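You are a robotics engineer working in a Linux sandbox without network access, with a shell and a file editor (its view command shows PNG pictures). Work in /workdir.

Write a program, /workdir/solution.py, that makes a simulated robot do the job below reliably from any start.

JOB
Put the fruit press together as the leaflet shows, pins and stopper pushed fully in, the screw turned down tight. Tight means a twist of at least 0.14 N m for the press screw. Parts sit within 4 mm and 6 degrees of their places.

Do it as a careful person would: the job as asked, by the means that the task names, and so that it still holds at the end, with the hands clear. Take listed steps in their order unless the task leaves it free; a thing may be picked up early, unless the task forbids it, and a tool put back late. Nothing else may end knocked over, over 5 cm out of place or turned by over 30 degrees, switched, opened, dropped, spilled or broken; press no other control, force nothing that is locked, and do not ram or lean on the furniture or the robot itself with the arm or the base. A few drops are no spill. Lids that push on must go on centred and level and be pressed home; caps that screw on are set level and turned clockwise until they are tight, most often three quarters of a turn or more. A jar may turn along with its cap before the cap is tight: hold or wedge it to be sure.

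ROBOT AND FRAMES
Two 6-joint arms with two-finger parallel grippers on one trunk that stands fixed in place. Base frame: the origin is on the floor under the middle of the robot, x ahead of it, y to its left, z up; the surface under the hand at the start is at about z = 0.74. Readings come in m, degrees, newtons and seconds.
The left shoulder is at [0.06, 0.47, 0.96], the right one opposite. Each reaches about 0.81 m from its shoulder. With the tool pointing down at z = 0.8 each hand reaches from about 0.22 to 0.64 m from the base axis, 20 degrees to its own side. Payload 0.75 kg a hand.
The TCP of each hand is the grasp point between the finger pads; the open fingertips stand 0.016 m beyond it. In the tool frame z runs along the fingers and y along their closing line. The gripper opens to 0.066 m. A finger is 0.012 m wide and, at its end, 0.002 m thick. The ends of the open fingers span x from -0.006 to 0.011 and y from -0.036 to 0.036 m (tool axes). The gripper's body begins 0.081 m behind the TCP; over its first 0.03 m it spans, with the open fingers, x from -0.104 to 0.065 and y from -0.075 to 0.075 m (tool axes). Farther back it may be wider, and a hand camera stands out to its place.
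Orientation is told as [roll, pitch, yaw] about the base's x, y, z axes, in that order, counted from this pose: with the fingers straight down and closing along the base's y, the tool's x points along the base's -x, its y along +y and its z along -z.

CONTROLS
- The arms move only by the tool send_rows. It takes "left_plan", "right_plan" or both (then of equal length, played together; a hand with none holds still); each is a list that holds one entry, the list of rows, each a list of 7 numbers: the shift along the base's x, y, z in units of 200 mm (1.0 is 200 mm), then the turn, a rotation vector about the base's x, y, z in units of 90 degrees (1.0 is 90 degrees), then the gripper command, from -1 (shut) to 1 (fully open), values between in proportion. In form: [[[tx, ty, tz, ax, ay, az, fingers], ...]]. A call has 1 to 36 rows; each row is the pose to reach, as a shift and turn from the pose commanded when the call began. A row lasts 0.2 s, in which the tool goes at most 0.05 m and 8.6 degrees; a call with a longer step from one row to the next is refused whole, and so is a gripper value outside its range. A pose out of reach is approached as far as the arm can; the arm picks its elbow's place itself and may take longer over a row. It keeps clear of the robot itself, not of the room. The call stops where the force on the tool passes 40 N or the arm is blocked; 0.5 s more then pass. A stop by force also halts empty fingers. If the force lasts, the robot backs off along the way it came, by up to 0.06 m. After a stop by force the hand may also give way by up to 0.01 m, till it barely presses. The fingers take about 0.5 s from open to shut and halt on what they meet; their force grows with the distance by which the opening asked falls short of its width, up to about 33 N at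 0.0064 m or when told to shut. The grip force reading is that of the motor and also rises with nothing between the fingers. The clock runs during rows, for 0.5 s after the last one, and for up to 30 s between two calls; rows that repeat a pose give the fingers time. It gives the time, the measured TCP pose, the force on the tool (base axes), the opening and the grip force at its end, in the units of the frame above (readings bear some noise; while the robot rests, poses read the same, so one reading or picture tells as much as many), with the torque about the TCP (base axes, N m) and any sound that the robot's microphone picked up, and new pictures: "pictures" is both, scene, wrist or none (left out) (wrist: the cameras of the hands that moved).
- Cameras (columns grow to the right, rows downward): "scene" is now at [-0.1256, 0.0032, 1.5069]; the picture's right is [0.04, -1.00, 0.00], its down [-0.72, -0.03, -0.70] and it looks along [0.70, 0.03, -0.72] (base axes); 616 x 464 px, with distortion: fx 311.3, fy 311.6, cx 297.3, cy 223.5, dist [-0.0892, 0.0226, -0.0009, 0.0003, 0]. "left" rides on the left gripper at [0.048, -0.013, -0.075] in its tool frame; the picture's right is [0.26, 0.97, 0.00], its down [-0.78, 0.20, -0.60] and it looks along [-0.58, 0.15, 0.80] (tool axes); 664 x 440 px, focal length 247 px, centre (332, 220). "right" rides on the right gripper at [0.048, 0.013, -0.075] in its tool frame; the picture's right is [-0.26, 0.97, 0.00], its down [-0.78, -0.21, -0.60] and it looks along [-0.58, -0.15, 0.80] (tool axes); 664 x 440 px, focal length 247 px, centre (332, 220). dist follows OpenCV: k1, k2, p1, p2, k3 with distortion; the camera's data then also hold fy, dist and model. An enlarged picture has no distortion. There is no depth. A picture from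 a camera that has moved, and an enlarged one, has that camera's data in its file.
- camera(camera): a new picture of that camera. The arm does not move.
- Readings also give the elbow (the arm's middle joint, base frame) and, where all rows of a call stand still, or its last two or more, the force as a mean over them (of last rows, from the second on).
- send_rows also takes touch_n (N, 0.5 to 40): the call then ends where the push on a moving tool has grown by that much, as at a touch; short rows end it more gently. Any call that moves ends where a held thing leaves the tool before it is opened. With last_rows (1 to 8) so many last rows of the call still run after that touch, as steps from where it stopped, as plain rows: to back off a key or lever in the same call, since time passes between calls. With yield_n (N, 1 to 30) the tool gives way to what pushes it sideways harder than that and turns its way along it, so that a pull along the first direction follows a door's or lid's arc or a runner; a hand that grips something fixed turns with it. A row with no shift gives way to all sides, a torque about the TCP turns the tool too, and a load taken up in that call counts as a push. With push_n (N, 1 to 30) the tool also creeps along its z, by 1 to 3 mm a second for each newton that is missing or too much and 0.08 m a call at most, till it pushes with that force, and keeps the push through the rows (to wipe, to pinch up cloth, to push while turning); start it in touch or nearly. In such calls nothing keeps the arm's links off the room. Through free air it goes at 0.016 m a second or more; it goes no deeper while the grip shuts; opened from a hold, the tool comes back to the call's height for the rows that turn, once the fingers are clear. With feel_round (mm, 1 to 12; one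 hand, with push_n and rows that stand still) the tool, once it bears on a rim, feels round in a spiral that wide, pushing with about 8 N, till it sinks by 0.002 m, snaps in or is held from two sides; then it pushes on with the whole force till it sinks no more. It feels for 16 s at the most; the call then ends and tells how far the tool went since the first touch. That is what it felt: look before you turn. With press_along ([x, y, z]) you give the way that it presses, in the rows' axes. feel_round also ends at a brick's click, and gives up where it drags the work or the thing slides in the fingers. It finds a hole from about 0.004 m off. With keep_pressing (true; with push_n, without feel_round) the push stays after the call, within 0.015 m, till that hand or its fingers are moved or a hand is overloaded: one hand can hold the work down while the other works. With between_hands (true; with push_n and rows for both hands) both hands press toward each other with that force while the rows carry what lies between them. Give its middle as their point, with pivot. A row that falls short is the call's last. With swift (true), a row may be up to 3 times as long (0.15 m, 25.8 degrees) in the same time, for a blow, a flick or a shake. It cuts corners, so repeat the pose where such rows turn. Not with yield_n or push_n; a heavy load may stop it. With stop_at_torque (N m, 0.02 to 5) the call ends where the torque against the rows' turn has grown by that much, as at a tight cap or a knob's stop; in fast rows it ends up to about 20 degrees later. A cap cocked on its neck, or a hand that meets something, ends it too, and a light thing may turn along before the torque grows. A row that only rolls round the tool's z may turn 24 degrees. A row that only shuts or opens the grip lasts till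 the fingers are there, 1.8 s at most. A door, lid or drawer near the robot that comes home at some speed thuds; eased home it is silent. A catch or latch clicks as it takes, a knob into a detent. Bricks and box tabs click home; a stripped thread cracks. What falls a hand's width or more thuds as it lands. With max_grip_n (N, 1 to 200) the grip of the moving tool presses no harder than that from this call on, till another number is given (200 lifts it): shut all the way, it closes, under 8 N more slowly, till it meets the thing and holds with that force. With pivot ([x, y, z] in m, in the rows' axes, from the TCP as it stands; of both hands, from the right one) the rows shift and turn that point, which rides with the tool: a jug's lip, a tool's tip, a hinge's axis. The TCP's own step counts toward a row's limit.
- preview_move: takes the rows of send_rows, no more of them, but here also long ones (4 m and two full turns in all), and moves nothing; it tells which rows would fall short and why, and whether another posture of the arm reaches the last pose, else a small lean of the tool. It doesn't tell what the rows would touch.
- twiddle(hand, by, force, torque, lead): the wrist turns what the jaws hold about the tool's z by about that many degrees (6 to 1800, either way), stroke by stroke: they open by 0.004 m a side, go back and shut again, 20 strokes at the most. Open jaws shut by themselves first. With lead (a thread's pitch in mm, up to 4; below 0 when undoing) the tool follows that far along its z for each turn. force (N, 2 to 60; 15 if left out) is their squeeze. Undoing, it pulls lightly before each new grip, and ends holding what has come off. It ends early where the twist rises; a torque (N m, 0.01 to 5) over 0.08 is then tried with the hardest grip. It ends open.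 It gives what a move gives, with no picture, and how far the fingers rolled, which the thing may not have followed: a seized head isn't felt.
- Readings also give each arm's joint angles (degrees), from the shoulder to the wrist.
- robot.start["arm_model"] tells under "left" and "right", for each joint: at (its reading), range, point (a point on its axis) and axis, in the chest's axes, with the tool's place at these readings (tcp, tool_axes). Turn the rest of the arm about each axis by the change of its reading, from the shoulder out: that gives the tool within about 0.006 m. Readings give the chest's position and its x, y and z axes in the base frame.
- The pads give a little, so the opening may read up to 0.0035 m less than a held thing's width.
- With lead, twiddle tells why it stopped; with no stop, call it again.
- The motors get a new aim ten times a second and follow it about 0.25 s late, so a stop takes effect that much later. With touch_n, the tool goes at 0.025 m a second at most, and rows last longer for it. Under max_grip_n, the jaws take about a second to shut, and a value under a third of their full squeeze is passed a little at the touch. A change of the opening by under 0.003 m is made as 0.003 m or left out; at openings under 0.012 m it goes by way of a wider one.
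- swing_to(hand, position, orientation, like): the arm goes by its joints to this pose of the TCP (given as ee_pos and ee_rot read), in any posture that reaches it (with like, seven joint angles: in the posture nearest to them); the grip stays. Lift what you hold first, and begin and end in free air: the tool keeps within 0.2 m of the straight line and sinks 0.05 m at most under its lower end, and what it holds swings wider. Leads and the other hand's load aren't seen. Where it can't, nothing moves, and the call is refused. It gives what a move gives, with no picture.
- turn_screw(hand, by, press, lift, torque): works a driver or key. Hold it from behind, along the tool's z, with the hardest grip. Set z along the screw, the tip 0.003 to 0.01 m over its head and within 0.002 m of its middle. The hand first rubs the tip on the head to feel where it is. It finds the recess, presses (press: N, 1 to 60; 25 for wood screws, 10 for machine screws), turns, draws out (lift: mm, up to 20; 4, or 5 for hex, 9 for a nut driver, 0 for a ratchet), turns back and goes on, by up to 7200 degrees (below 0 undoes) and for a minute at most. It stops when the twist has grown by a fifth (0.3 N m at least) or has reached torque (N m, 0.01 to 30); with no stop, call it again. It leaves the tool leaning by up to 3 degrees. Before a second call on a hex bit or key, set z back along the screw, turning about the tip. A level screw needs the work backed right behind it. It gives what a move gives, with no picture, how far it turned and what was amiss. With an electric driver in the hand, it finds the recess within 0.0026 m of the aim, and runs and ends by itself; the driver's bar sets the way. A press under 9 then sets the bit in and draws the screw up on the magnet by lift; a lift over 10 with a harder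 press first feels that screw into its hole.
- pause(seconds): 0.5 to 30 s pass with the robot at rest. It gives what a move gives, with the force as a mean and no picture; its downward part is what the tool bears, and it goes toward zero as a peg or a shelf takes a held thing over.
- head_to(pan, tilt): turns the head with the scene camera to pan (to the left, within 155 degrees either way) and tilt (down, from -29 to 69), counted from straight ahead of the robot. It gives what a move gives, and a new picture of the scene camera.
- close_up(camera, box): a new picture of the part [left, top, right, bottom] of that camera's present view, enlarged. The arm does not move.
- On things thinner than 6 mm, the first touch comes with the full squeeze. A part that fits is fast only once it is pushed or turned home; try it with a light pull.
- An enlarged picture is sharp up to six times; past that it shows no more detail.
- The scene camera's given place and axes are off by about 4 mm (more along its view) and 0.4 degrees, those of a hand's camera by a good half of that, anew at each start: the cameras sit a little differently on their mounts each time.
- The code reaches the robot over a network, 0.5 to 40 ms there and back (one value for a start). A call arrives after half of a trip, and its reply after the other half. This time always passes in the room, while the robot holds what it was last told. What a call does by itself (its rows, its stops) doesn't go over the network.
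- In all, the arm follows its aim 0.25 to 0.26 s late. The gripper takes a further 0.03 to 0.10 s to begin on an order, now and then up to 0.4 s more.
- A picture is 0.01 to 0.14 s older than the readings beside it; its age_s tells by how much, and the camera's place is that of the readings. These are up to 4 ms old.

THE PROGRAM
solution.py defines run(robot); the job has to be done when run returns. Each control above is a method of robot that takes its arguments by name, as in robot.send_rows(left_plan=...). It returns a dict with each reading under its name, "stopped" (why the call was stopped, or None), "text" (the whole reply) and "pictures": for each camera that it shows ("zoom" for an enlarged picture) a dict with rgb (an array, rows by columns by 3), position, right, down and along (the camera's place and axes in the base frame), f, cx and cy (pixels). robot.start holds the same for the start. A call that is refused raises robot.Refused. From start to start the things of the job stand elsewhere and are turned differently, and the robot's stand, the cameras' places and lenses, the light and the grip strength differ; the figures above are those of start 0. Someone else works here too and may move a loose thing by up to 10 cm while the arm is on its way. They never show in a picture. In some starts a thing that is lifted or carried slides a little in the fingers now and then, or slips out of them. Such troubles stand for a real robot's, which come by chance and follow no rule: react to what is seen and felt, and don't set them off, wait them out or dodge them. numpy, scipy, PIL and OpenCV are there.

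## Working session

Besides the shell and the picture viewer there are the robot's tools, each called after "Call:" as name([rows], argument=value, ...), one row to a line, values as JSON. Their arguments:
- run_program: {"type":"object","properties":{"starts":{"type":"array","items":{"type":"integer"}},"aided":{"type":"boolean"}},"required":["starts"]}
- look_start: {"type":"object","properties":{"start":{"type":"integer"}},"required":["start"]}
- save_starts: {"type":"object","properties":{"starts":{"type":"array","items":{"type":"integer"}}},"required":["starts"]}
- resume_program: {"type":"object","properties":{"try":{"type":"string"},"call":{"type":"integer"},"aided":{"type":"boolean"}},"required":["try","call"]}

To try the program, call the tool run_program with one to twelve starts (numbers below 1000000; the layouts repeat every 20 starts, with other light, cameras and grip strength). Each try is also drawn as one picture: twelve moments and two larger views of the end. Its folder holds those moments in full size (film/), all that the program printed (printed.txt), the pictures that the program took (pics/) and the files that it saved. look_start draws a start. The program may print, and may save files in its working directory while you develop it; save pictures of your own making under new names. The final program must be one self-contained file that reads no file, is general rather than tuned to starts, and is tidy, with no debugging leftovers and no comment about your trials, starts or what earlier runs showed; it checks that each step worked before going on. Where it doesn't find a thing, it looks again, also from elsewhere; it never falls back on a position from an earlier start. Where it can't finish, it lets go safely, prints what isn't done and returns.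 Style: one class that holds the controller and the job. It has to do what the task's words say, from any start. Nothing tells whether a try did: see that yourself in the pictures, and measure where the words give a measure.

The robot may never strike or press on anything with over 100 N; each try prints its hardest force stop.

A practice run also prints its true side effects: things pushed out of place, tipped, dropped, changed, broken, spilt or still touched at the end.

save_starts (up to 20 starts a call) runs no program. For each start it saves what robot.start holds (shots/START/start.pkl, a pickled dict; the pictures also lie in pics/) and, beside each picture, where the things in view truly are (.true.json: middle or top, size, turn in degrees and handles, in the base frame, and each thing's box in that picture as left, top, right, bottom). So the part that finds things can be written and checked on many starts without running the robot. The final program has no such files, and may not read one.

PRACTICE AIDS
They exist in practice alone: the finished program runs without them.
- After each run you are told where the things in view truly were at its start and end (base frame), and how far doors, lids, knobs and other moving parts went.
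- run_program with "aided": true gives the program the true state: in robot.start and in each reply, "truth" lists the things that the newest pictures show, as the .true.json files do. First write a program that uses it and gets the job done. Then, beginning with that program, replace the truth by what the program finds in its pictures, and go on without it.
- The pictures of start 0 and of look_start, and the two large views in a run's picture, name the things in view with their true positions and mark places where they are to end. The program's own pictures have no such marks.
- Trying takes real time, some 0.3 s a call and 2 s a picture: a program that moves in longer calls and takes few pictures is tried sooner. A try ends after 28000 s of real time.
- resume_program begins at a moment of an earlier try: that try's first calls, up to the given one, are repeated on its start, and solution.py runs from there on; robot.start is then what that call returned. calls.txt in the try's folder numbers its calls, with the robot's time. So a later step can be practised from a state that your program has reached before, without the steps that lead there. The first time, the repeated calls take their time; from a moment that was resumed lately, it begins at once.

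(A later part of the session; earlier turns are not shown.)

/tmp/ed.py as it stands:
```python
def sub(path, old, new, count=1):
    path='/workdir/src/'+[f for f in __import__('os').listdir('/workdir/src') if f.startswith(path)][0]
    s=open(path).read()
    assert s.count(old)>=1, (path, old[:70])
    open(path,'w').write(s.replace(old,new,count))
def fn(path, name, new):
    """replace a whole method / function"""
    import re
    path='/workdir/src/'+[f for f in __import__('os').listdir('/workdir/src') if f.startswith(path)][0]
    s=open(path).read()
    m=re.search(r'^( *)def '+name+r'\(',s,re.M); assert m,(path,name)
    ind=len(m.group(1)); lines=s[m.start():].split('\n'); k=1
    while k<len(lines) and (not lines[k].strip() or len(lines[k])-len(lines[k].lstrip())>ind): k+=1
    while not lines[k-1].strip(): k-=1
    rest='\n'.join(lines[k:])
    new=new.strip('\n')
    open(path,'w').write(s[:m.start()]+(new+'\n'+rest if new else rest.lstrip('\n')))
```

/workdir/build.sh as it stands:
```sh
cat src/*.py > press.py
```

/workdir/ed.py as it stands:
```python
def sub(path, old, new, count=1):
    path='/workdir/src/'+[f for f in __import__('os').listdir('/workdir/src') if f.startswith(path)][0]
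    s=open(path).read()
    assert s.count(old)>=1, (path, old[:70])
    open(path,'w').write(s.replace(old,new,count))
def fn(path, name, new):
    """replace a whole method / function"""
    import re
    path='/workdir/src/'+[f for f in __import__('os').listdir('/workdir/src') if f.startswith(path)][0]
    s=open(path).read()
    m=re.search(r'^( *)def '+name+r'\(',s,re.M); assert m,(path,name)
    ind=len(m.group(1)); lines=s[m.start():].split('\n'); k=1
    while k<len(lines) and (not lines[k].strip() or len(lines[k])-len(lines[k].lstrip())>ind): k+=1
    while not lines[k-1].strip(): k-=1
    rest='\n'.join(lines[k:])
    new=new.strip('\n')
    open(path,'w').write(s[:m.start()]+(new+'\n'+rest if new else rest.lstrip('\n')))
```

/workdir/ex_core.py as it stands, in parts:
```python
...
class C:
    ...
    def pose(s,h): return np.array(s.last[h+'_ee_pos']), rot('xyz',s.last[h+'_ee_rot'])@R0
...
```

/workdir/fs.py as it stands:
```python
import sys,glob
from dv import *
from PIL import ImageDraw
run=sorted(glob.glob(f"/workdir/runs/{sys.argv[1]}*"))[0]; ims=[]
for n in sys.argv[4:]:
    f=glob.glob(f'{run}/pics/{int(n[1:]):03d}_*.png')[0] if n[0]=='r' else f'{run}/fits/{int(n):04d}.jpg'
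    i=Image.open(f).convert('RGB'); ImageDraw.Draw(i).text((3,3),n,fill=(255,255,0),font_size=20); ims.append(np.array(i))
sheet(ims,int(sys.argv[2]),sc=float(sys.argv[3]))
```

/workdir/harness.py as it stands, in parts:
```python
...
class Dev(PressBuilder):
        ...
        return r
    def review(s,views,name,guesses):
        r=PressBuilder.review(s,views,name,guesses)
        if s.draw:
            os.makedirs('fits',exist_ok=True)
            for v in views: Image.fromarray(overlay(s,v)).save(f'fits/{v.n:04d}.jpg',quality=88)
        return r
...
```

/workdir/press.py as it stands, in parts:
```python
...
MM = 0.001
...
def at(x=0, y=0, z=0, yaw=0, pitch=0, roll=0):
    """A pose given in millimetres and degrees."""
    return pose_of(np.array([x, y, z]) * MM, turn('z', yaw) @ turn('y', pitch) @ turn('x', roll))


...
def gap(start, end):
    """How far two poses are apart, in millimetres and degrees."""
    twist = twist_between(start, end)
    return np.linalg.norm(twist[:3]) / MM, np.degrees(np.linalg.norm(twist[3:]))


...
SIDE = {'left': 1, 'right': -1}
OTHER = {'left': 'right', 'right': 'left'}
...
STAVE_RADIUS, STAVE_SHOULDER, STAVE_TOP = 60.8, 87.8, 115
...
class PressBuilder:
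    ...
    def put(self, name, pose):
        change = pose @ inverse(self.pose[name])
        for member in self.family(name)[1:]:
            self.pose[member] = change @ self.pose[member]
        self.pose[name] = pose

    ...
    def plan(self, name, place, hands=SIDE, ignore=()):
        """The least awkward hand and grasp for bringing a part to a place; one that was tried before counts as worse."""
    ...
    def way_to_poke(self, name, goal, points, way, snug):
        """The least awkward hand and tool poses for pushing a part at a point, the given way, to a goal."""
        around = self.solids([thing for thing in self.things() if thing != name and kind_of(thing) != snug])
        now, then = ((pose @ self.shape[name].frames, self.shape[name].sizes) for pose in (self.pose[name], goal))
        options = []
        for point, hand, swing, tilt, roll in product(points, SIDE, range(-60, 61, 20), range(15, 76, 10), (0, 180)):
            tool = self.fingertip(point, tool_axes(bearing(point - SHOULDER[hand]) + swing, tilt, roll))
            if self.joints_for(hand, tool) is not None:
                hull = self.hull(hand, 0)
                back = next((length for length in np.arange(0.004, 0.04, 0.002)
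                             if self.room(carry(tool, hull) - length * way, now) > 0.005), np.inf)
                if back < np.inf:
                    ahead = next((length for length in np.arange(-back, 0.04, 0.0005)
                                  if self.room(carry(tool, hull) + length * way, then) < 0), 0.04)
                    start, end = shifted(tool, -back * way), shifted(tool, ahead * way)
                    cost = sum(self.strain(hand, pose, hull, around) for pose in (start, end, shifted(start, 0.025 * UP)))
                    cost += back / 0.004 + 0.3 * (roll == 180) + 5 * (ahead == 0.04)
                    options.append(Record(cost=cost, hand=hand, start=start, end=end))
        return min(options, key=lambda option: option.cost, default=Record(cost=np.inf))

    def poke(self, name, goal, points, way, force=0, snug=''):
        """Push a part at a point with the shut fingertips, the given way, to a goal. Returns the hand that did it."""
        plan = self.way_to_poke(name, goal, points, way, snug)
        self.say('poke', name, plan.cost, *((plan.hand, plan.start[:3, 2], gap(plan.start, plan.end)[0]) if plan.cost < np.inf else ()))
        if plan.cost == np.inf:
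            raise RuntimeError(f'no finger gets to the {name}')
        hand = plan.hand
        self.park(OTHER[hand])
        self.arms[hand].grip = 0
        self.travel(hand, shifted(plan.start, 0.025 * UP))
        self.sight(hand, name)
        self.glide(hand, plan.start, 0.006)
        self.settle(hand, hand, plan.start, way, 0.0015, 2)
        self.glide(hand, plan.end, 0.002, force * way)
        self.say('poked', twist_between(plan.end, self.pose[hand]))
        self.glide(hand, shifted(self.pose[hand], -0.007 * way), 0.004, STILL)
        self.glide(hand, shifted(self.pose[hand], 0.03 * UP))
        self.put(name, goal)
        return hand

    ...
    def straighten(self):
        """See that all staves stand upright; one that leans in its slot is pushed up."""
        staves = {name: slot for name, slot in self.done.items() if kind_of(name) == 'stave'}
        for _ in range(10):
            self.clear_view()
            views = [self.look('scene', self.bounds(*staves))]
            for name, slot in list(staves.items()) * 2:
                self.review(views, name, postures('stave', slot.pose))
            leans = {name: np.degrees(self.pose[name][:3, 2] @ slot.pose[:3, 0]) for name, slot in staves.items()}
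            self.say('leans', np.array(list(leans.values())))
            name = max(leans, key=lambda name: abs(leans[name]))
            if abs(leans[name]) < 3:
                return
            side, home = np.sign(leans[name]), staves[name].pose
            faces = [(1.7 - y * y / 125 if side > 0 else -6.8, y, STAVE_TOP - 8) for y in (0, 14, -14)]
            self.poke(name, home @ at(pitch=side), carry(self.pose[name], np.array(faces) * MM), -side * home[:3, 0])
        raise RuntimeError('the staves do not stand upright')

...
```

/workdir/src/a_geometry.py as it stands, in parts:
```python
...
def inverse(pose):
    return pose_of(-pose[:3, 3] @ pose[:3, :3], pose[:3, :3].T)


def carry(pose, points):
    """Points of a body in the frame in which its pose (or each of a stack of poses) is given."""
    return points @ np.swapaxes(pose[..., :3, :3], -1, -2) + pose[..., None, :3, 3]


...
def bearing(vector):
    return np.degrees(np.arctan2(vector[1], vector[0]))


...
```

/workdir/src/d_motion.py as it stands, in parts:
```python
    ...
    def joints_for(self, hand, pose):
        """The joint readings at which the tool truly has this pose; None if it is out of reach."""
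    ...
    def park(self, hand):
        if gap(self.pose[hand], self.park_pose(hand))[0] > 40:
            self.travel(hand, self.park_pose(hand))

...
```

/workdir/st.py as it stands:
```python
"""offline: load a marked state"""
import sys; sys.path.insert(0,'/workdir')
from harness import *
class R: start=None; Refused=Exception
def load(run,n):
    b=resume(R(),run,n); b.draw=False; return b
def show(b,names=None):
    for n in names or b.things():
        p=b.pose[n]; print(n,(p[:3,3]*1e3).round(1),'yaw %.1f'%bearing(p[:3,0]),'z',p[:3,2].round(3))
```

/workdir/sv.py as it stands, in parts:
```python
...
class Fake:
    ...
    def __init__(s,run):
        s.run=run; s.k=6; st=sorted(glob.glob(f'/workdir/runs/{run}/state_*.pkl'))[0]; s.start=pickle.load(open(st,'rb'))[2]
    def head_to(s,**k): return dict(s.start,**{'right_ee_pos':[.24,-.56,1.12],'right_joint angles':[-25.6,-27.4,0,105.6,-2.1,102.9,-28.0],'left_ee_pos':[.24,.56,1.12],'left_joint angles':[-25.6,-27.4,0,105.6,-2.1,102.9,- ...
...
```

```bash
cd /workdir; cat > p5.py <<'E'
from st import *
b=load('036_start25',265)
st={n:s for n,s in b.done.items()}
for n,s in st.items(): b.put(n,s.pose)
for n,s in st.items():
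    out=[]
    for side,lean in ((1,10.8),(-1,-9)):
        home=s.pose; piv=at(6.8*side)
        b.put(n,home@piv@at(pitch=lean)@inverse(piv))
        faces=[(1.7-y*y/125 if side>0 else -6.8,y,STAVE_TOP-8) for y in (0,14,-14)]
        t=time.time(); p=b.way_to_poke(n,home@at(pitch=side),carry(b.pose[n],np.array(faces)*MM),-side*home[:3,0],'')
        out.append('%+d cost %.1f %s %s %.0fs'%(side,p.cost,getattr(p,'hand',''),p.start[:3,2].round(2) if p.cost<99 else '',time.time()-t))
        b.put(n,home)
    print('%.0f'%bearing(s.pose[:3,0]),*out,sep=' | ')
E
python p5.py
```

```text
22 | +1 cost 3.8 left [ 0.28 -0.92 -0.26] 3s | -1 cost 3.0 left [ 0.68 -0.2  -0.71] 5s
67 | +1 cost 2.0 left [ 0.27 -0.87 -0.42] 7s | -1 cost 3.6 left [ 0.71  0.05 -0.71] 5s
157 | +1 cost 2.0 left [ 0.84 -0.33 -0.42] 9s | -1 cost 6.1 left [ 0.4  -0.15 -0.91] 7s
112 | +1 cost 2.0 left [-0.09 -0.96 -0.26] 9s | -1 cost 6.3 left [ 0.33 -0.26 -0.91] 8s
-23 | +1 cost 25.7 right [ 0.52  0.82 -0.26] 1s | -1 cost 2.5 left [ 0.56 -0.43 -0.71] 6s
-68 | +1 cost 2.0 right [ 0.51  0.82 -0.26] 4s | -1 cost 2.6 left [ 0.34 -0.62 -0.71] 6s
-113 | +1 cost 2.0 right [ 0.44  0.79 -0.42] 9s | -1 cost 3.0 left [ 0.33 -0.62 -0.71] 7s
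-158 | +1 cost 2.0 left [ 0.96 -0.09 -0.26] 16s | -1 cost 3.8 left [ 0.09 -0.7  -0.71] 9s
```

```bash
cd /workdir; python - <<'E'
from ed import *
sub('f',"range(-60, 61, 20), range(15, 76, 10), (0, 180)):","range(-60, 61, 15), range(15, 86, 10), (0, 180)):")
sub('g',"for y in (0, 14, -14)]","for y in (0, 16, -16)]")
E
sh build.sh; sed -i 's/(0,14,-14)/(0,16,-16)/' p5.py; cat > p6.py <<'E'
from st import *
for run,k in (('036_start25',265),('036_start26',None),('036_start27',None)):
    import glob
    k=k or max(int(f.split('_')[-1][:-4]) for f in glob.glob(f'runs/{run}/state_*.pkl'))
    b=load(run,k)
    st={n:s for n,s in b.done.items()}
    for n,s in st.items(): b.put(n,s.pose)
    n,s=list(st.items())[4]
    side,lean=1,10.8
    home=s.pose; piv=at(6.8*side)
    b.put(n,home@piv@at(pitch=lean)@inverse(piv))
    for y in (0,16,-16,-19):
      for z in (107,112):
        faces=[(1.7-y*y/125,y,z)]
        p=b.way_to_poke(n,home@at(pitch=side),carry(b.pose[n],np.array(faces)*MM),-side*home[:3,0],'')
        if p.cost<99: print(run,y,z,'cost %.1f %s %s'%(p.cost,getattr(p,'hand',''),p.start[:3,2].round(2)),b.joints_for(p.hand,p.start),gap(p.start,p.end)[0])
E
python p6.py
```

```text
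036_start25 -16 112 cost 36.8 right [ 0.84  0.35 -0.42] [ 40.55  63.18  40.96 -51.25  19.91  57.73] 37.00000000000005
036_start26 -16 112 cost 95.6 right [ 0.84  0.35 -0.42] [ 41.44  64.72  37.52 -50.65  21.34  57.37] 37.00000000000003
036_start27 -19 107 cost 28.7 right [ 0.57  0.78 -0.26] [ 31.29  62.93  50.85 110.15  24.29  64.46] 26.499999999999986
```

```bash
cd /workdir; python - <<'E'
from ed import *
sub('f',"now) > 0.005), np.inf)","now) > 0.0035), np.inf)")
sub('f',"range(-60, 61, 15), range(15, 86, 10), (0, 180)):","range(-60, 61, 20), range(15, 76, 10), (0, 180)):")
s=open('p6.py').read()
s=s.replace("for y in (0,16,-16,-19):","for y in (0,12,-16):").replace("(107,112)","(108,113,115,117)")
open('p6.py','w').write(s)
E
sh build.sh; python p6.py
```

```text
036_start25 0 117 cost 21.0 left [ 0.65 -0.5  -0.57] [-37.16  64.89  30.47   0.52  27.93   3.43] 31.499999999999993
036_start25 12 117 cost 11.3 left [ 0.66 -0.49 -0.57] [-36.31  62.79  34.61   0.46  25.89   3.49] 30.499999999999947
036_start25 -16 108 cost 49.4 right [ 0.48  0.77 -0.42] [ 30.61  63.39  41.18  64.18  26.04 -73.08] 25.50000000000001
036_start25 -16 113 cost 8.5 right [ 0.49  0.77 -0.42] [ 30.38  62.65  43.34  68.57  25.8  102.34] 26.000000000000036
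036_start25 -16 115 cost 13.3 right [ 0.65  0.5  -0.57] [36.84 62.59 35.31  2.56 26.75 -2.45] 26.499999999999957
036_start25 -16 117 cost 9.5 right [ 0.65  0.5  -0.57] [36.81 62.55 34.99  2.57 27.1  -2.45] 26.999999999999982
036_start26 -16 108 cost 40.8 right [ 0.48  0.77 -0.42] [ 31.58  65.06  37.51  59.46  27.69 -67.48] 25.50000000000008
036_start26 -16 113 cost 11.1 right [ 0.48  0.77 -0.42] [ 31.45  64.08  39.95  62.72  27.07 109.01] 26.000000000000078
036_start26 -16 115 cost 17.7 right [ 0.52  0.82 -0.26] [30.87 64.04 46.74 98.41 26.31 73.89] 26.500000000000075
036_start26 -16 117 cost 18.3 right [ 0.65  0.5  -0.57] [37.73 64.6  30.57  0.49 29.69  0.15] 27.00000000000007
036_start27 0 117 cost 17.4 left [ 0.66 -0.49 -0.57] [-35.52  64.47  31.24  -2.91  28.58   1.08] 31.500000000000007
036_start27 12 115 cost 33.2 left [ 0.67 -0.48 -0.57] [-34.55  65.47  29.58  -3.08  29.24   1.28] 31.999999999999936
036_start27 12 117 cost 10.6 left [ 0.67 -0.48 -0.57] [-34.67  62.51  35.1   -2.85  26.68   1.  ] 30.500000000000043
036_start27 -16 108 cost 33.4 right [ 0.46  0.78 -0.42] [ 30.44  65.51  38.26  63.37  30.31 109.14] 25.500000000000025
036_start27 -16 113 cost 17.3 right [ 0.46  0.78 -0.42] [ 30.39  65.22  37.88  62.28  30.62 110.39] 26.000000000000057
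036_start27 -16 115 cost 16.4 right [ 0.5   0.83 -0.26] [29.8  64.99 45.02 96.97 29.32 76.32] 26.500000000000092
036_start27 -16 117 cost 28.1 right [ 0.64  0.52 -0.57] [36.49 65.33 29.37  4.36 32.37 -2.87] 27.00000000000002
```

```bash
cd /workdir; python - <<'E'
from ed import *
sub('g',"""            faces = [(1.7 - y * y / 125 if side > 0 else -6.8, y, STAVE_TOP - 8) for y in (0, 16, -16)]
""","""            faces = [(1.7 - y * y / 125 if side > 0 else -6.8, y, STAVE_TOP + z)
                     for y, z in ((0, -8), (16, -3), (-16, -3), (14, 2), (-14, 2))]
""")
sub('f',"""        for point, hand, swing, tilt, roll in product(points, SIDE, range(-60, 61, 20), range(15, 76, 10), (0, 180)):
""","""        choice = product(points, SIDE, range(-60, 61, 20), range(15, 76, 10), (0, 180))
        for index, (point, hand, swing, tilt, roll) in enumerate(choice):
""")
sub('f',"""                    cost += back / 0.004 + 0.3 * (roll == 180) + 5 * (ahead == 0.04)
                    options.append(Record(cost=cost, hand=hand, start=start, end=end))
""","""                    cost += back / 0.004 + 0.3 * (roll == 180) + 5 * (ahead == 0.04) + 2 * self.tried[name, index]
                    options.append(Record(cost=cost, hand=hand, index=index, start=start, end=end))
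""")
sub('f',"""        hand = plan.hand
        self.park(OTHER[hand])
        self.arms[hand].grip = 0
""","""        hand = plan.hand
        self.tried[name, plan.index] += 1
        self.park(OTHER[hand])
        self.arms[hand].grip = 0
""")
E
sh build.sh
cat > sm.sh <<'E'
# summary of a batch: sh sm.sh 037
for d in /workdir/runs/$1_*; do echo "== $(basename $d) $(grep -c 'MARK' $d/printed.txt) marks, last: $(grep MARK $d/printed.txt | tail -1)"; grep -E "Mishap|STOP|Not done|put together|Error|^# |poke [a-z]|recognise|stock" $d/printed.txt | cut -c1-${2:-130} | head -${3:-12}; done
E
```

```text
(no output)
```

Call:
run_program(starts=[28,29,30,31,34,36])

```text
start 28: the program ran to its end; ended at 580 s after 330 calls; force stops 0; side effects: none; picture: runs/037_start28/film.png
truly, at the start (base frame, m): basket stave middle [0.6, 0.441, 0.801], turned -90.0 degrees; basket stave middle [0.6, 0.377, 0.801], turned -90.0 degrees; basket stave middle [0.6, 0.313, 0.801], turned -90.0 degrees; basket stave middle [0.6, 0.249, 0.801], turned -90.0 degrees; basket stave middle [0.66, 0.441, 0.801], turned -90.0 degrees; basket stave middle [0.66, 0.377, 0.801], turned -90.0 degrees; basket stave middle [0.66, 0.313, 0.801], turned -90.0 degrees; basket stave middle [0.66, 0.249, 0.801], turned -90.0 degrees; wide black hoop middle [0.442, 0.295, 0.753], turned -88.0 degrees; narrow bright hoop middle [0.459, 0.478, 0.748], turned -92.0 degrees; press plunger middle [0.426, -0.099, 0.807], turned -71.0 degrees; thrust cap middle [0.401, -0.294, 0.75], turned -120.0 degrees; press yoke middle [0.565, -0.385, 0.856], turned 0.0 degrees; yoke pin middle [0.601, -0.213, 0.761], turned -90.0 degrees; yoke pin middle [0.601, -0.255, 0.761],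 turned -90.0 degrees; spout stopper middle [0.601, -0.297, 0.761], turned -90.0 degrees
truly, at the end (base frame, m): basket stave middle [0.529, 0.074, 0.821], turned 67.0 degrees; basket stave middle [0.562, -0.005, 0.822], turned 158.0 degrees; basket stave middle [0.641, 0.074, 0.821], turned -68.0 degrees; basket stave middle [0.561, 0.107, 0.821], turned 23.0 degrees; basket stave middle [0.529, 0.027, 0.821], turned 114.0 degrees; basket stave middle [0.608, 0.106, 0.821], turned -22.0 degrees; basket stave middle [0.608, -0.006, 0.821], turned -158.0 degrees; basket stave middle [0.642, 0.026, 0.821], turned -114.0 degrees; wide black hoop middle [0.585, 0.052, 0.789], turned 93.0 degrees; narrow bright hoop middle [0.396, 0.501, 0.748], turned -91.0 degrees; press plunger middle [0.426, -0.099, 0.807], turned -71.0 degrees; thrust cap middle [0.401, -0.294, 0.75], turned -120.0 degrees; press yoke middle [0.565, -0.385, 0.856], turned 0.0 degrees; yoke pin middle [0.601, -0.213, 0.761], turned -90.0 degrees; yoke pin middle [0.601, -0.255, 0.761], turned -90.0 degrees; spout stopper middle [0.601, -0.297, 0.761], turned -90.0 degrees
oked [ 0.4  0.5 -1.3  0.   0.2 -0. ]
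321 leans [-0.14 -0.25  0.87  0.5   0.09 -0.07 -0.62  1.06]
321 >> narrow hoop left 0.124 [66.4  -2.11 22.83] [ 0.    0.5  -0.87] 0.0
324   sight narrow hoop all 0.18 part 0.13/421 hand [ 0.6  0.4 -0.6 -0.1  0.1  0.2] part [-0.7 -0.2 -0.1 -1.5  1.7  0. ] w 25.9
Mishap: the narrow hoop is not where it was.
== MARK mishap 324 t 574.5
328 glance narrow hoop 0.17/227 leaflet 0.00/0
329 stock narrow hoop 0.136 247.0
Traceback (most recent call last):
  File "/workdir/press.py", line 1296, in take_stock
    self.find(name)
    ~~~~~~~~~^^^^^^
  File "/workdir/press.py", line 1271, in find
    if self.recognise(name, ['scene'], [shifted(known, -drop * UP) for drop in drops]):
       ~~~~~~~~~~~~~~^^^^^^^^^^^^^^^^^^^^^^^^^^^^^^^^^^^^^^^^^^^^^^^^^^^^^^^^^^^^^^^^^
  File "/workdir/press.py", line 1261, in recognise
    result = self.review(views, name, guesses, 1)
TypeError: Dev.review() takes 4 positional arguments but 5 were given
== MARK fail 330 t 579.8

start 29: the program ran to its end; ended at 369 s after 220 calls; force stops 0; side effects: pr stave is still touched; picture: runs/037_start29/film.png
truly, at the start (base frame, m): basket stave middle [0.6, 0.441, 0.801], turned -90.0 degrees; basket stave middle [0.6, 0.377, 0.801], turned -90.0 degrees; basket stave middle [0.6, 0.313, 0.801], turned -90.0 degrees; basket stave middle [0.6, 0.249, 0.801], turned -90.0 degrees; basket stave middle [0.66, 0.441, 0.801], turned -90.0 degrees; basket stave middle [0.66, 0.377, 0.801], turned -90.0 degrees; basket stave middle [0.66, 0.313, 0.801], turned -90.0 degrees; basket stave middle [0.66, 0.249, 0.801], turned -90.0 degrees; wide black hoop middle [0.358, 0.153, 0.753], turned -84.0 degrees; narrow bright hoop middle [0.439, 0.429, 0.748], turned -69.0 degrees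; press plunger middle [0.422, -0.172, 0.807], turned -80.0 degrees; thrust cap middle [0.475, -0.295, 0.75], turned -107.0 degrees; press yoke middle [0.565, -0.385, 0.856], turned 0.0 degrees; yoke pin middle [0.601, -0.213, 0.761], turned -90.0 degrees; yoke pin middle [0.601, -0.255, 0.761], turned -90.0 degrees; spout stopper middle [0.601, -0.297, 0.761], turned -90.0 degrees
truly, at the end (base frame, m): basket stave middle [0.528, 0.073, 0.821], turned 67.0 degrees; basket stave middle [0.561, -0.006, 0.821], turned 157.0 degrees; basket stave middle [0.65, 0.076, 0.822], turned -67.0 degrees; basket stave middle [0.561, 0.107, 0.821], turned 23.0 degrees; basket stave middle [0.281, 0.563, 1.08], turned -2.0 degrees; basket stave middle [0.608, 0.106, 0.821], turned -22.0 degrees; basket stave middle [0.609, -0.006, 0.821], turned -158.0 degrees; basket stave middle [0.65, 0.023, 0.822], turned -113.0 degrees; wide black hoop middle [0.358, 0.153, 0.753], turned -84.0 degrees; narrow bright hoop middle [0.439, 0.429, 0.748], turned -69.0 degrees; press plunger middle [0.422, -0.172, 0.807], turned -80.0 degrees; thrust cap middle [0.475, -0.295, 0.75], turned -107.0 degrees; press yoke middle [0.565, -0.385, 0.856], turned 0.0 degrees; yoke pin middle [0.601, -0.213, 0.761], turned -90.0 degrees; yoke pin middle [0.601, -0.255, 0.761], turned -90.0 degrees; spout stopper middle [0.601, -0.297, 0.761], turned -90.0 degrees
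.2  0.  -0.2] w 26.2
Mishap: the left hand cannot reach its goal.
== MARK mishap 219 t 362.6
Mishap: the left hand cannot reach its goal.
== MARK mishap 219 t 362.6
Mishap: the left hand cannot reach its goal.
== MARK mishap 219 t 362.6
Mishap: the left hand cannot reach its goal.
== MARK mishap 219 t 362.6
Mishap: the left hand cannot reach its goal.
== MARK mishap 219 t 362.6
Mishap: the left hand cannot reach its goal.
== MARK mishap 219 t 362.6
Mishap: the left hand cannot reach its goal.
== MARK mishap 219 t 362.6
Mishap: the left hand cannot reach its goal.
== MARK mishap 219 t 362.6
Mishap: the left hand cannot reach its goal.
== MARK mishap 219 t 362.6
Mishap: the left hand cannot reach its goal.
== MARK mishap 219 t 362.6
Mishap: the left hand cannot reach its goal.
== MARK mishap 219 t 362.6
Mishap: the left hand cannot reach its goal.
== MARK mishap 219 t 362.6
Not done: stave 4, wide hoop, narrow hoop, plunger, cap, yoke, pin 0, pin 1, screw, stopper, tightening the screw

start 30: the program ran to its end; ended at 291 s after 174 calls; force stops 0; side effects: none; picture: runs/037_start30/film.png
truly, at the start (base frame, m): basket stave middle [0.6, 0.441, 0.801], turned -90.0 degrees; basket stave middle [0.6, 0.377, 0.801], turned -90.0 degrees; basket stave middle [0.6, 0.313, 0.801], turned -90.0 degrees; basket stave middle [0.6, 0.249, 0.801], turned -90.0 degrees; basket stave middle [0.66, 0.441, 0.801], turned -90.0 degrees; basket stave middle [0.66, 0.377, 0.801], turned -90.0 degrees; basket stave middle [0.66, 0.313, 0.801], turned -90.0 degrees; basket stave middle [0.66, 0.249, 0.801], turned -90.0 degrees; wide black hoop middle [0.424, 0.27, 0.753], turned -93.0 degrees; narrow bright hoop middle [0.36, 0.468, 0.748], turned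 -67.0 degrees; press plunger middle [0.347, -0.051, 0.807], turned -50.0 degrees; thrust cap middle [0.534, -0.256, 0.75], turned -57.0 degrees; press yoke middle [0.565, -0.385, 0.856], turned 0.0 degrees; yoke pin middle [0.601, -0.213, 0.761], turned -90.0 degrees; yoke pin middle [0.601, -0.255, 0.761], turned -90.0 degrees; spout stopper middle [0.601, -0.297, 0.761], turned -90.0 degrees
truly, at the end (base frame, m): basket stave middle [0.529, 0.073, 0.821], turned 67.0 degrees; basket stave middle [0.6, 0.377, 0.801], turned -90.0 degrees; basket stave middle [0.642, 0.073, 0.821], turned -66.0 degrees; basket stave middle [0.562, 0.107, 0.821], turned 23.0 degrees; basket stave middle [0.66, 0.441, 0.801], turned -90.0 degrees; basket stave middle [0.608, 0.106, 0.821], turned -23.0 degrees; basket stave middle [0.66, 0.313, 0.801], turned -90.0 degrees; basket stave middle [0.706, 0.251, 0.777], turned -90.0 degrees; wide black hoop middle [0.424, 0.27, 0.753], turned -93.0 degrees; narrow bright hoop middle [0.36, 0.468, 0.748], turned -67.0 degrees; press plunger middle [0.347, -0.051, 0.807], turned -50.0 degrees; thrust cap middle [0.534, -0.256, 0.75], turned -57.0 degrees; press yoke middle [0.565, -0.385, 0.856], turned 0.0 degrees; yoke pin middle [0.601, -0.213, 0.761], turned -90.0 degrees; yoke pin middle [0.601, -0.255, 0.761], turned -90.0 degrees; spout stopper middle [0.601, -0.297, 0.761], turned -90.0 degrees

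157 >> stave 7 left 6.749 [-17.2   -0.   114.81] [ 0.77  0.   -0.64] 1.8
161   sight stave 7 all 0.84 part 0.95/73 hand [ 0.8 -0.1 -1.8 -0.1  0.1 -0.1] part [ 0.4 -0.1 -0.2 -0.  -0.1  0. ] w 51.9
# 165 STOP stopped in row 7 (left hand): the held thing left the tool; the commanded pose is now the measured one
Mishap: the stave 7 has not come along.
== MARK mishap 167 t 284.9
172 glance stave 7 0.19/151 leaflet 0.00/0
173 stock stave 7 0.138 91.029
Traceback (most recent call last):
  File "/workdir/press.py", line 1296, in take_stock
    self.find(name)
    ~~~~~~~~~^^^^^^
  File "/workdir/press.py", line 1271, in find
    if self.recognise(name, ['scene'], [shifted(known, -drop * UP) for drop in drops]):
       ~~~~~~~~~~~~~~^^^^^^^^^^^^^^^^^^^^^^^^^^^^^^^^^^^^^^^^^^^^^^^^^^^^^^^^^^^^^^^^^
  File "/workdir/press.py", line 1261, in recognise
    result = self.review(views, name, guesses, 1)
TypeError: Dev.review() takes 4 positional arguments but 5 were given
== MARK fail 174 t 289.9

start 31: the program ran to its end; ended at 86 s after 46 calls; force stops 0; side effects: none; picture: runs/037_start31/film.png
truly, at the start (base frame, m): basket stave middle [0.6, 0.441, 0.801], turned -90.0 degrees; basket stave middle [0.6, 0.377, 0.801], turned -90.0 degrees; basket stave middle [0.6, 0.313, 0.801], turned -90.0 degrees; basket stave middle [0.6, 0.249, 0.801], turned -90.0 degrees; basket stave middle [0.66, 0.441, 0.801], turned -90.0 degrees; basket stave middle [0.66, 0.377, 0.801], turned -90.0 degrees; basket stave middle [0.66, 0.313, 0.801], turned -90.0 degrees; basket stave middle [0.66, 0.249, 0.801], turned -90.0 degrees; wide black hoop middle [0.41, 0.212, 0.753], turned -105.0 degrees; narrow bright hoop middle [0.482, 0.414, 0.748], turned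 -73.0 degrees; press plunger middle [0.439, -0.105, 0.807], turned -106.0 degrees; thrust cap middle [0.461, -0.329, 0.75], turned -98.0 degrees; press yoke middle [0.565, -0.385, 0.856], turned 0.0 degrees; yoke pin middle [0.597, -0.214, 0.761], turned -84.0 degrees; yoke pin middle [0.601, -0.255, 0.761], turned -90.0 degrees; spout stopper middle [0.601, -0.297, 0.761], turned -90.0 degrees
truly, at the end (base frame, m): basket stave middle [0.6, 0.441, 0.801], turned -90.0 degrees; basket stave middle [0.6, 0.377, 0.801], turned -90.0 degrees; basket stave middle [0.6, 0.313, 0.801], turned -90.0 degrees; basket stave middle [0.6, 0.249, 0.801], turned -90.0 degrees; basket stave middle [0.66, 0.441, 0.801], turned -90.0 degrees; basket stave middle [0.66, 0.377, 0.801], turned -90.0 degrees; basket stave middle [0.66, 0.313, 0.801], turned -90.0 degrees; basket stave middle [0.66, 0.249, 0.801], turned -90.0 degrees; wide black hoop middle [0.41, 0.212, 0.753], turned -105.0 degrees; narrow bright hoop middle [0.482, 0.414, 0.748], turned -73.0 degrees; press plunger middle [0.439, -0.105, 0.807], turned -106.0 degrees; thrust cap middle [0.461, -0.329, 0.75], turned -98.0 degrees; press yoke middle [0.565, -0.385, 0.856], turned 0.0 degrees; yoke pin middle [0.597, -0.214, 0.761], turned -84.0 degrees; yoke pin middle [0.601, -0.255, 0.761], turned -90.0 degrees; spout stopper middle [0.601, -0.297, 0.761], turned -90.0 degrees
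006 m and 0.0 degrees)
8 survey base 0.926 [0.59 0.06 0.74]
8 survey rack 0.839 [0.64 0.35 0.74]
8 survey stand 0.907 [ 0.57 -0.38  0.74]
8 survey block 0.629 [ 0.69 -0.16  0.74]
8 survey cradle 0.694 [ 0.6  -0.25  0.74]
8 survey plunger 0.789 [ 0.45 -0.1   0.74]
8 survey cap 0.763 [ 0.46 -0.32  0.74]
8 survey wide hoop 0.7 [0.42 0.22 0.74]
8 survey narrow hoop 0.898 [0.49 0.42 0.74]
44 glance pin 0 0.42/65 leaflet 0.00/0
45 stock pin 0 0.372 58.874
Traceback (most recent call last):
  File "/workdir/press.py", line 1296, in take_stock
    self.find(name)
    ~~~~~~~~~^^^^^^
  File "/workdir/press.py", line 1271, in find
    if self.recognise(name, ['scene'], [shifted(known, -drop * UP) for drop in drops]):
       ~~~~~~~~~~~~~~^^^^^^^^^^^^^^^^^^^^^^^^^^^^^^^^^^^^^^^^^^^^^^^^^^^^^^^^^^^^^^^^^
  File "/workdir/press.py", line 1261, in recognise
    result = self.review(views, name, guesses, 1)
TypeError: Dev.review() takes 4 positional arguments but 5 were given
== MARK fail 46 t 85.5

start 34: the program ran to its end; ended at 88 s after 46 calls; force stops 0; side effects: none; picture: runs/037_start34/film.png
truly, at the start (base frame, m): basket stave middle [0.6, 0.441, 0.801], turned -90.0 degrees; basket stave middle [0.6, 0.377, 0.801], turned -90.0 degrees; basket stave middle [0.6, 0.313, 0.801], turned -90.0 degrees; basket stave middle [0.6, 0.249, 0.801], turned -90.0 degrees; basket stave middle [0.66, 0.441, 0.801], turned -90.0 degrees; basket stave middle [0.66, 0.377, 0.801], turned -90.0 degrees; basket stave middle [0.66, 0.313, 0.801], turned -90.0 degrees; basket stave middle [0.66, 0.249, 0.801], turned -90.0 degrees; wide black hoop middle [0.383, 0.175, 0.753], turned -108.0 degrees; narrow bright hoop middle [0.407, 0.381, 0.748],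 turned -100.0 degrees; press plunger middle [0.398, -0.124, 0.807], turned -109.0 degrees; thrust cap middle [0.498, -0.247, 0.75], turned -78.0 degrees; press yoke middle [0.565, -0.385, 0.856], turned 0.0 degrees; yoke pin middle [0.602, -0.196, 0.755], turned -91.0 degrees; yoke pin middle [0.601, -0.255, 0.761], turned -90.0 degrees; spout stopper middle [0.601, -0.297, 0.761], turned -90.0 degrees
truly, at the end (base frame, m): basket stave middle [0.6, 0.441, 0.801], turned -90.0 degrees; basket stave middle [0.6, 0.377, 0.801], turned -90.0 degrees; basket stave middle [0.6, 0.313, 0.801], turned -90.0 degrees; basket stave middle [0.6, 0.249, 0.801], turned -90.0 degrees; basket stave middle [0.66, 0.441, 0.801], turned -90.0 degrees; basket stave middle [0.66, 0.377, 0.801], turned -90.0 degrees; basket stave middle [0.66, 0.313, 0.801], turned -90.0 degrees; basket stave middle [0.66, 0.249, 0.801], turned -90.0 degrees; wide black hoop middle [0.383, 0.175, 0.753], turned -108.0 degrees; narrow bright hoop middle [0.407, 0.381, 0.748], turned -100.0 degrees; press plunger middle [0.398, -0.124, 0.807], turned -109.0 degrees; thrust cap middle [0.498, -0.247, 0.75], turned -78.0 degrees; press yoke middle [0.565, -0.385, 0.856], turned 0.0 degrees; yoke pin middle [0.602, -0.196, 0.755], turned -91.0 degrees; yoke pin middle [0.601, -0.255, 0.761], turned -90.0 degrees; spout stopper middle [0.601, -0.297, 0.761], turned -90.0 degrees
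8 survey base 0.696 [0.6  0.05 0.74]
8 survey rack 0.796 [0.64 0.35 0.74]
8 survey stand 0.875 [ 0.58 -0.39  0.74]
8 survey block 0.657 [ 0.7  -0.16  0.74]
8 survey cradle 0.645 [ 0.61 -0.25  0.74]
8 survey plunger 0.785 [ 0.41 -0.12  0.74]
8 survey cap 0.92 [ 0.51 -0.25  0.74]
8 survey wide hoop 0.787 [0.39 0.18 0.74]
8 survey narrow hoop 0.855 [0.42 0.39 0.74]
44 glance pin 0 0.33/65 leaflet 0.00/0
45 stock pin 0 0.305 55.456
Traceback (most recent call last):
  File "/workdir/press.py", line 1296, in take_stock
    self.find(name)
    ~~~~~~~~~^^^^^^
  File "/workdir/press.py", line 1271, in find
    if self.recognise(name, ['scene'], [shifted(known, -drop * UP) for drop in drops]):
       ~~~~~~~~~~~~~~^^^^^^^^^^^^^^^^^^^^^^^^^^^^^^^^^^^^^^^^^^^^^^^^^^^^^^^^^^^^^^^^^
  File "/workdir/press.py", line 1261, in recognise
    result = self.review(views, name, guesses, 1)
TypeError: Dev.review() takes 4 positional arguments but 5 were given
== MARK fail 46 t 87.1

start 36: the program ran to its end; ended at 84 s after 46 calls; force stops 0; side effects: none; picture: runs/037_start36/film.png
truly, at the start (base frame, m): basket stave middle [0.6, 0.441, 0.801], turned -90.0 degrees; basket stave middle [0.6, 0.377, 0.801], turned -90.0 degrees; basket stave middle [0.6, 0.313, 0.801], turned -90.0 degrees; basket stave middle [0.6, 0.249, 0.801], turned -90.0 degrees; basket stave middle [0.66, 0.441, 0.801], turned -90.0 degrees; basket stave middle [0.66, 0.377, 0.801], turned -90.0 degrees; basket stave middle [0.66, 0.313, 0.801], turned -90.0 degrees; basket stave middle [0.66, 0.249, 0.801], turned -90.0 degrees; wide black hoop middle [0.365, 0.21, 0.753], turned -83.0 degrees; narrow bright hoop middle [0.448, 0.41, 0.748], turned -58.0 degrees; press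 plunger middle [0.37, -0.094, 0.807], turned -119.0 degrees; thrust cap middle [0.521, -0.264, 0.75], turned -105.0 degrees; press yoke middle [0.565, -0.385, 0.856], turned 0.0 degrees; yoke pin middle [0.602, -0.172, 0.749], turned 81.0 degrees; yoke pin middle [0.601, -0.255, 0.761], turned -90.0 degrees; spout stopper middle [0.601, -0.297, 0.761], turned -90.0 degrees
truly, at the end (base frame, m): basket stave middle [0.6, 0.441, 0.801], turned -90.0 degrees; basket stave middle [0.6, 0.377, 0.801], turned -90.0 degrees; basket stave middle [0.6, 0.313, 0.801], turned -90.0 degrees; basket stave middle [0.6, 0.249, 0.801], turned -90.0 degrees; basket stave middle [0.66, 0.441, 0.801], turned -90.0 degrees; basket stave middle [0.66, 0.377, 0.801], turned -90.0 degrees; basket stave middle [0.66, 0.313, 0.801], turned -90.0 degrees; basket stave middle [0.66, 0.249, 0.801], turned -90.0 degrees; wide black hoop middle [0.365, 0.21, 0.753], turned -83.0 degrees; narrow bright hoop middle [0.448, 0.41, 0.748], turned -58.0 degrees; press plunger middle [0.37, -0.094, 0.807], turned -119.0 degrees; thrust cap middle [0.521, -0.264, 0.75], turned -105.0 degrees; press yoke middle [0.565, -0.385, 0.856], turned 0.0 degrees; yoke pin middle [0.602, -0.172, 0.749], turned 81.0 degrees; yoke pin middle [0.601, -0.255, 0.761], turned -90.0 degrees; spout stopper middle [0.601, -0.297, 0.761], turned -90.0 degrees
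8 survey base 0.756 [0.58 0.05 0.74]
8 survey rack 0.733 [0.62 0.34 0.74]
8 survey stand 0.786 [ 0.56 -0.39  0.74]
8 survey block 0.864 [ 0.68 -0.17  0.74]
8 survey cradle 0.615 [ 0.59 -0.26  0.74]
8 survey plunger 0.687 [ 0.37 -0.1   0.74]
8 survey cap 0.767 [ 0.51 -0.27  0.74]
8 survey wide hoop 0.575 [0.36 0.2  0.74]
8 survey narrow hoop 0.6 [0.44 0.4  0.74]
44 glance pin 0 0.36/67 leaflet 0.00/0
45 stock pin 0 0.347 56.223
Traceback (most recent call last):
  File "/workdir/press.py", line 1296, in take_stock
    self.find(name)
    ~~~~~~~~~^^^^^^
  File "/workdir/press.py", line 1271, in find
    if self.recognise(name, ['scene'], [shifted(known, -drop * UP) for drop in drops]):
       ~~~~~~~~~~~~~~^^^^^^^^^^^^^^^^^^^^^^^^^^^^^^^^^^^^^^^^^^^^^^^^^^^^^^^^^^^^^^^^^
  File "/workdir/press.py", line 1261, in recognise
    result = self.review(views, name, guesses, 1)
TypeError: Dev.review() takes 4 positional arguments but 5 were given
== MARK fail 46 t 83.7
```

```bash
cd /workdir; sed -i 's/def review(s,views,name,guesses):/def review(s,views,name,guesses,*a):/; s/r=PressBuilder.review(s,views,name,guesses)/r=PressBuilder.review(s,views,name,guesses,*a)/' harness.py
grep -v "^$" runs/037_start29/printed.txt | awk '/>> stave/{k++} k>=5' | grep -v "^Mishap\|MARK mis" | cut -c1-170 | head -60; grep "leans\|poke" runs/037_start28/printed.txt; python fs.py 037_start30 3 0.68 160 161 r171 172 173 r174 2>&1 | tail -1; ls runs/037_start30/pics | tail -12
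```

```text
142 >> stave 7 left 12.09 [-10.78   0.   122.47] [ 0.77  0.   -0.64] 1.5
145   sight stave 7 all 0.85 part 0.95/79 hand [ 1.3  0.2  0.6  0.   0.  -0.2] part [ 0.2 -0.3 -0.1  0.  -0.1  0.1] w 52.2
150   sight stave 7 all 0.79 part 0.80/82 hand [-0.2  0.3  0.6 -0.   0.  -0.1] part [ 0.1  0.   0.2 -0.2 -0.1  0.3] w 37.7
150 leave 5.514 0.004
153   sight stave 7 all 0.85 part 0.93/82 hand [-1.3  0.6  0.7 -0.1 -0.  -0. ] part [-1.7  0.7  2.   0.1  0.1 -0.3] w 37.7
156   sight stave 7 all 0.87 part 0.95/80 hand [-0.1  0.   0.2 -0.   0.1  0.1] part [-0.5 -0.   0.3 -0.   0.2  0. ] w 37.7
156 settled True [-0.   0.5  2.3  0.2  0.2  0.1]
157 pressed [-0.8  0.4 -7.6  0.1  0.1 -0.1]
159   sight stave 7 all 0.84 part 0.89/73 hand [ 0.3 -0.1  0.2 -0.   0.1 -0.1] part [ 1.  -0.6  0.2 -0.3 -0.3 -0.2] w 37.7
159 in 4.0 [ 0.2 -0.2 -7.4 -0.1 -0.2 -0.3]
164 << seat stave 7 share 0.89 short -0.4 aside 0.5 lean 0.5
== MARK stave 7 164 t 281.5
164 >> stave 6 left 7.248 [-10.78   0.   122.47] [ 0.77  0.   -0.64] 1.5
167   sight stave 6 all 0.81 part 0.94/96 hand [ 1.1  0.8  0.2  0.2  0.1 -0. ] part [ 0.1 -0.2 -0.1  0.2 -0.1 -0.2] w 51.7
172   sight stave 6 all 0.76 part 0.85/83 hand [0.6 0.5 0.3 0.1 0.  0.1] part [ 0.6  1.2 -0.2  0.4  0.  -0. ] w 37.7
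172 leave 3.837 0.004
175   sight stave 6 all 0.82 part 0.88/103 hand [-1.6  1.4  0.7 -0.1  0.1  0.3] part [-1.8  1.2  0.5 -0.2  0.1  0.1] w 37.7
178   sight stave 6 all 0.83 part 0.86/103 hand [-0.3  0.4  0.1  0.   0.   0. ] part [-0.4  0.4 -0.  -0.   0.  -0.1] w 37.7
181 settled False [-0.1 -0.2  4.3 -0.3 -0.3 -0.2]
182 pressed [-0.8  0.5 -6.4  0.2  0.1 -0.1]
184   sight stave 6 all 0.85 part 0.85/97 hand [-0.  -0.2 -0.2  0.  -0.  -0. ] part [ 0.1 -0.5 -0.3 -0.1 -0.  -0.2] w 37.7
184 in 4.0 [-0.8  0.  -6.7  0.   0.1 -0.3]
189 << seat stave 6 share 0.87 short -0.4 aside 0.5 lean 0.2
== MARK stave 6 189 t 316.8
189 >> stave 1 left 1.619 [ -2.5   0.  108. ] [ 0.    0.77 -0.64] 0.0
192   sight stave 1 all 0.75 part 0.87/81 hand [-2.1  1.3 -0.9 -0.   0.1  0.1] part [-0.3 -0.1 -0.1  0.2 -0.1 -0.3] w 25.8
197   sight stave 1 all 0.79 part 0.87/79 hand [-1.2  0.5 -0.2 -0.1  0.   0. ] part [-3.7 -0.7  0.2 -0.4  1.3 -0.5] w 8.3
197 leave 0.265 0.007
200   sight stave 1 all 0.74 part 0.76/78 hand [-0.2 -0.9  0.7 -0.   0.  -0.1] part [-0.1 -2.   0.4 -0.6  0.  -0. ] w 8.3
203   sight stave 1 all 0.75 part 0.79/74 hand [-0.1 -0.2  0.1 -0.   0.   0.1] part [-0.1 -0.1  0.  -0.  -0.   0.2] w 8.3
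206 settled False [-0.2  1.1  2.   0.2  0.1  0.2]
207 pressed [ 0.7  0.4 -5.7  0.1 -0.   0.1]
209   sight stave 1 all 0.70 part 0.74/68 hand [-0.1  0.   0.2  0.   0.1  0. ] part [ 1.3 -0.8  0.  -0.5 -0.6 -0. ] w 8.3
209 in 7.0 [ 1.9 -0.4 -5.7 -0.3 -0.6  0.1]
213 << seat stave 1 share 0.81 short -0.1 aside 0.1 lean 0.1
== MARK stave 1 213 t 350.6
213 >> stave 4 left 6.739 [ -2.5   0.  108. ] [ 0.    0.5  -0.87] 0.3
216   sight stave 4 all 0.75 part 0.87/135 hand [-3.3  1.2 -1.4  0.1 -0.1  0.2] part [-0.2 -0.  -0.3  0.2  0.  -0.2] w 26.2
Not done: stave 4, wide hoop, narrow hoop, plunger, cap, yoke, pin 0, pin 1, screw, stopper, tightening the screw
246 leans [-0.49 -0.17  0.36  0.18 -0.17 -0.11  0.08 -0.03]
271 poke wide hoop 1.0 right [ 0.51  0.25 -0.82] 8.5
277 poked [-0.1 -0.1  1.6  0.   0.   0.2]
292 leans [-0.37 -0.08  0.51 -9.39 -9.34 -0.06 -0.28  0.27]
292 poke stave 3 3.0 left [ 0.32 -0.48 -0.82] 21.5
297 poked [-0.3  1.1  2.6  0.  -0.2  0.1]
301 leans [-0.92 -0.14  0.82 -9.44 -9.3  -0.03 -0.35  1.01]
301 poke stave 3 3.0 left [ 0.46 -0.34 -0.82] 21.0
306 poked [ 0.5 -0.   1.7  0.  -0.  -0. ]
310 leans [-0.72 -0.25  0.1   0.44 -9.34 -0.04 -0.32  1.1 ]
310 poke stave 7 1.184 left [ 0.57 -0.42 -0.71] 19.5
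317 poked [ 0.4  0.5 -1.3  0.   0.2 -0. ]
321 leans [-0.14 -0.25  0.87  0.5   0.09 -0.07 -0.62  1.06]
IndexError: list index out of range
186_zoom.json
186_zoom.png
196_zoom.json
196_zoom.png
197_zoom.json
197_zoom.png
198_zoom.json
198_zoom.png
199_zoom.json
199_zoom.png
200_zoom.json
200_zoom.png
```

```bash
cd /workdir; grep -v "^$" runs/037_start28/printed.txt | awk '/>> stave/{k++} k==5||k==6' | grep ">>\| in "; python - <<'E'
import pickle,re
for s,(a,c) in ((29,(157,164)),(30,(161,167))):
  log=pickle.load(open(f'/workdir/runs/037_start{s}/log.pkl','rb'))
  for n,k,t in log:
    if a<=n<=c and t and 'left_ee_pos' in t:
        print(n,k,*[l.split(':',1)[1] for l in t.split('\n') if l.startswith(('time','left_ee','left_ft_force','left_gripper_w','left_finger'))])
E
python fs.py 037_start29 2 0.9 158 159 163 164; cp tmp/m.png tmp/m1.png; python fs.py 037_start30 2 0.9 160 161 r199 r200
```

```text
140 >> stave 7 left 10.347 [-10.78   0.   122.47] [ 0.77  0.   -0.64] 1.5
157 in 4.0 [ 2.5 -0.6 -4.  -0.1 -1.3 -0.1]
162 >> stave 6 left 9.758 [-10.78   0.   122.47] [ 0.77  0.   -0.64] 1.5
183 in 4.0 [ 0.8 -0.9 -4.4 -0.4 -0.1 -0.1]
157 send_rows  275.1  [0.6318, 0.0285, 0.8875]  [5.6, -49.1, -27.3]  [1.3, -0.7, -3.0]  0.0377  33.0
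160 send_rows  277.2  [0.6317, 0.0292, 0.8884]  [5.6, -48.8, -27.2]  [-6.2, 5.7, 0.6]  0.0386  4.0
161 send_rows  278.9  [0.6323, 0.0292, 0.8898]  [5.6, -49.3, -27.1]  [10.7, -10.8, -1.0]  0.0407  0.0
162 send_rows  281.5  [0.6108, 0.0367, 0.9238]  [5.4, -49.3, -27.2]  [1.7, -2.2, -0.6]  0.0407  0.2
162 send_rows  276.2  [0.639, 0.2299, 0.8627]  [-5.3, 51.6, 171.3]  [-5.0, 4.2, 0.0]  0.0519  0.0
163 send_rows  277.6  [0.6399, 0.2296, 0.864]  [-5.3, 52.0, 171.4]  [0.2, 0.8, -0.3]  0.0519  0.0
164 send_rows  278.9  [0.6405, 0.2294, 0.8647]  [-5.2, 52.2, 171.5]  [1.0, 0.5, 0.4]  0.0378  33.1
165 send_rows  281.0  [0.6395, 0.2313, 0.8933]  [-5.9, 52.3, 171.3]  [-1.8, 1.2, 1.1]  0.0  25.8
166 send_rows  282.3  [0.6388, 0.2316, 0.8923]  [-5.4, 52.0, 171.9]  [-1.1, 0.6, -0.2]  0.0242  0.2
167 send_rows  284.9  [0.6065, 0.2329, 0.9111]  [-5.2, 51.3, 172.0]  [0.7, -0.6, -1.0]  0.0242  0.0
```

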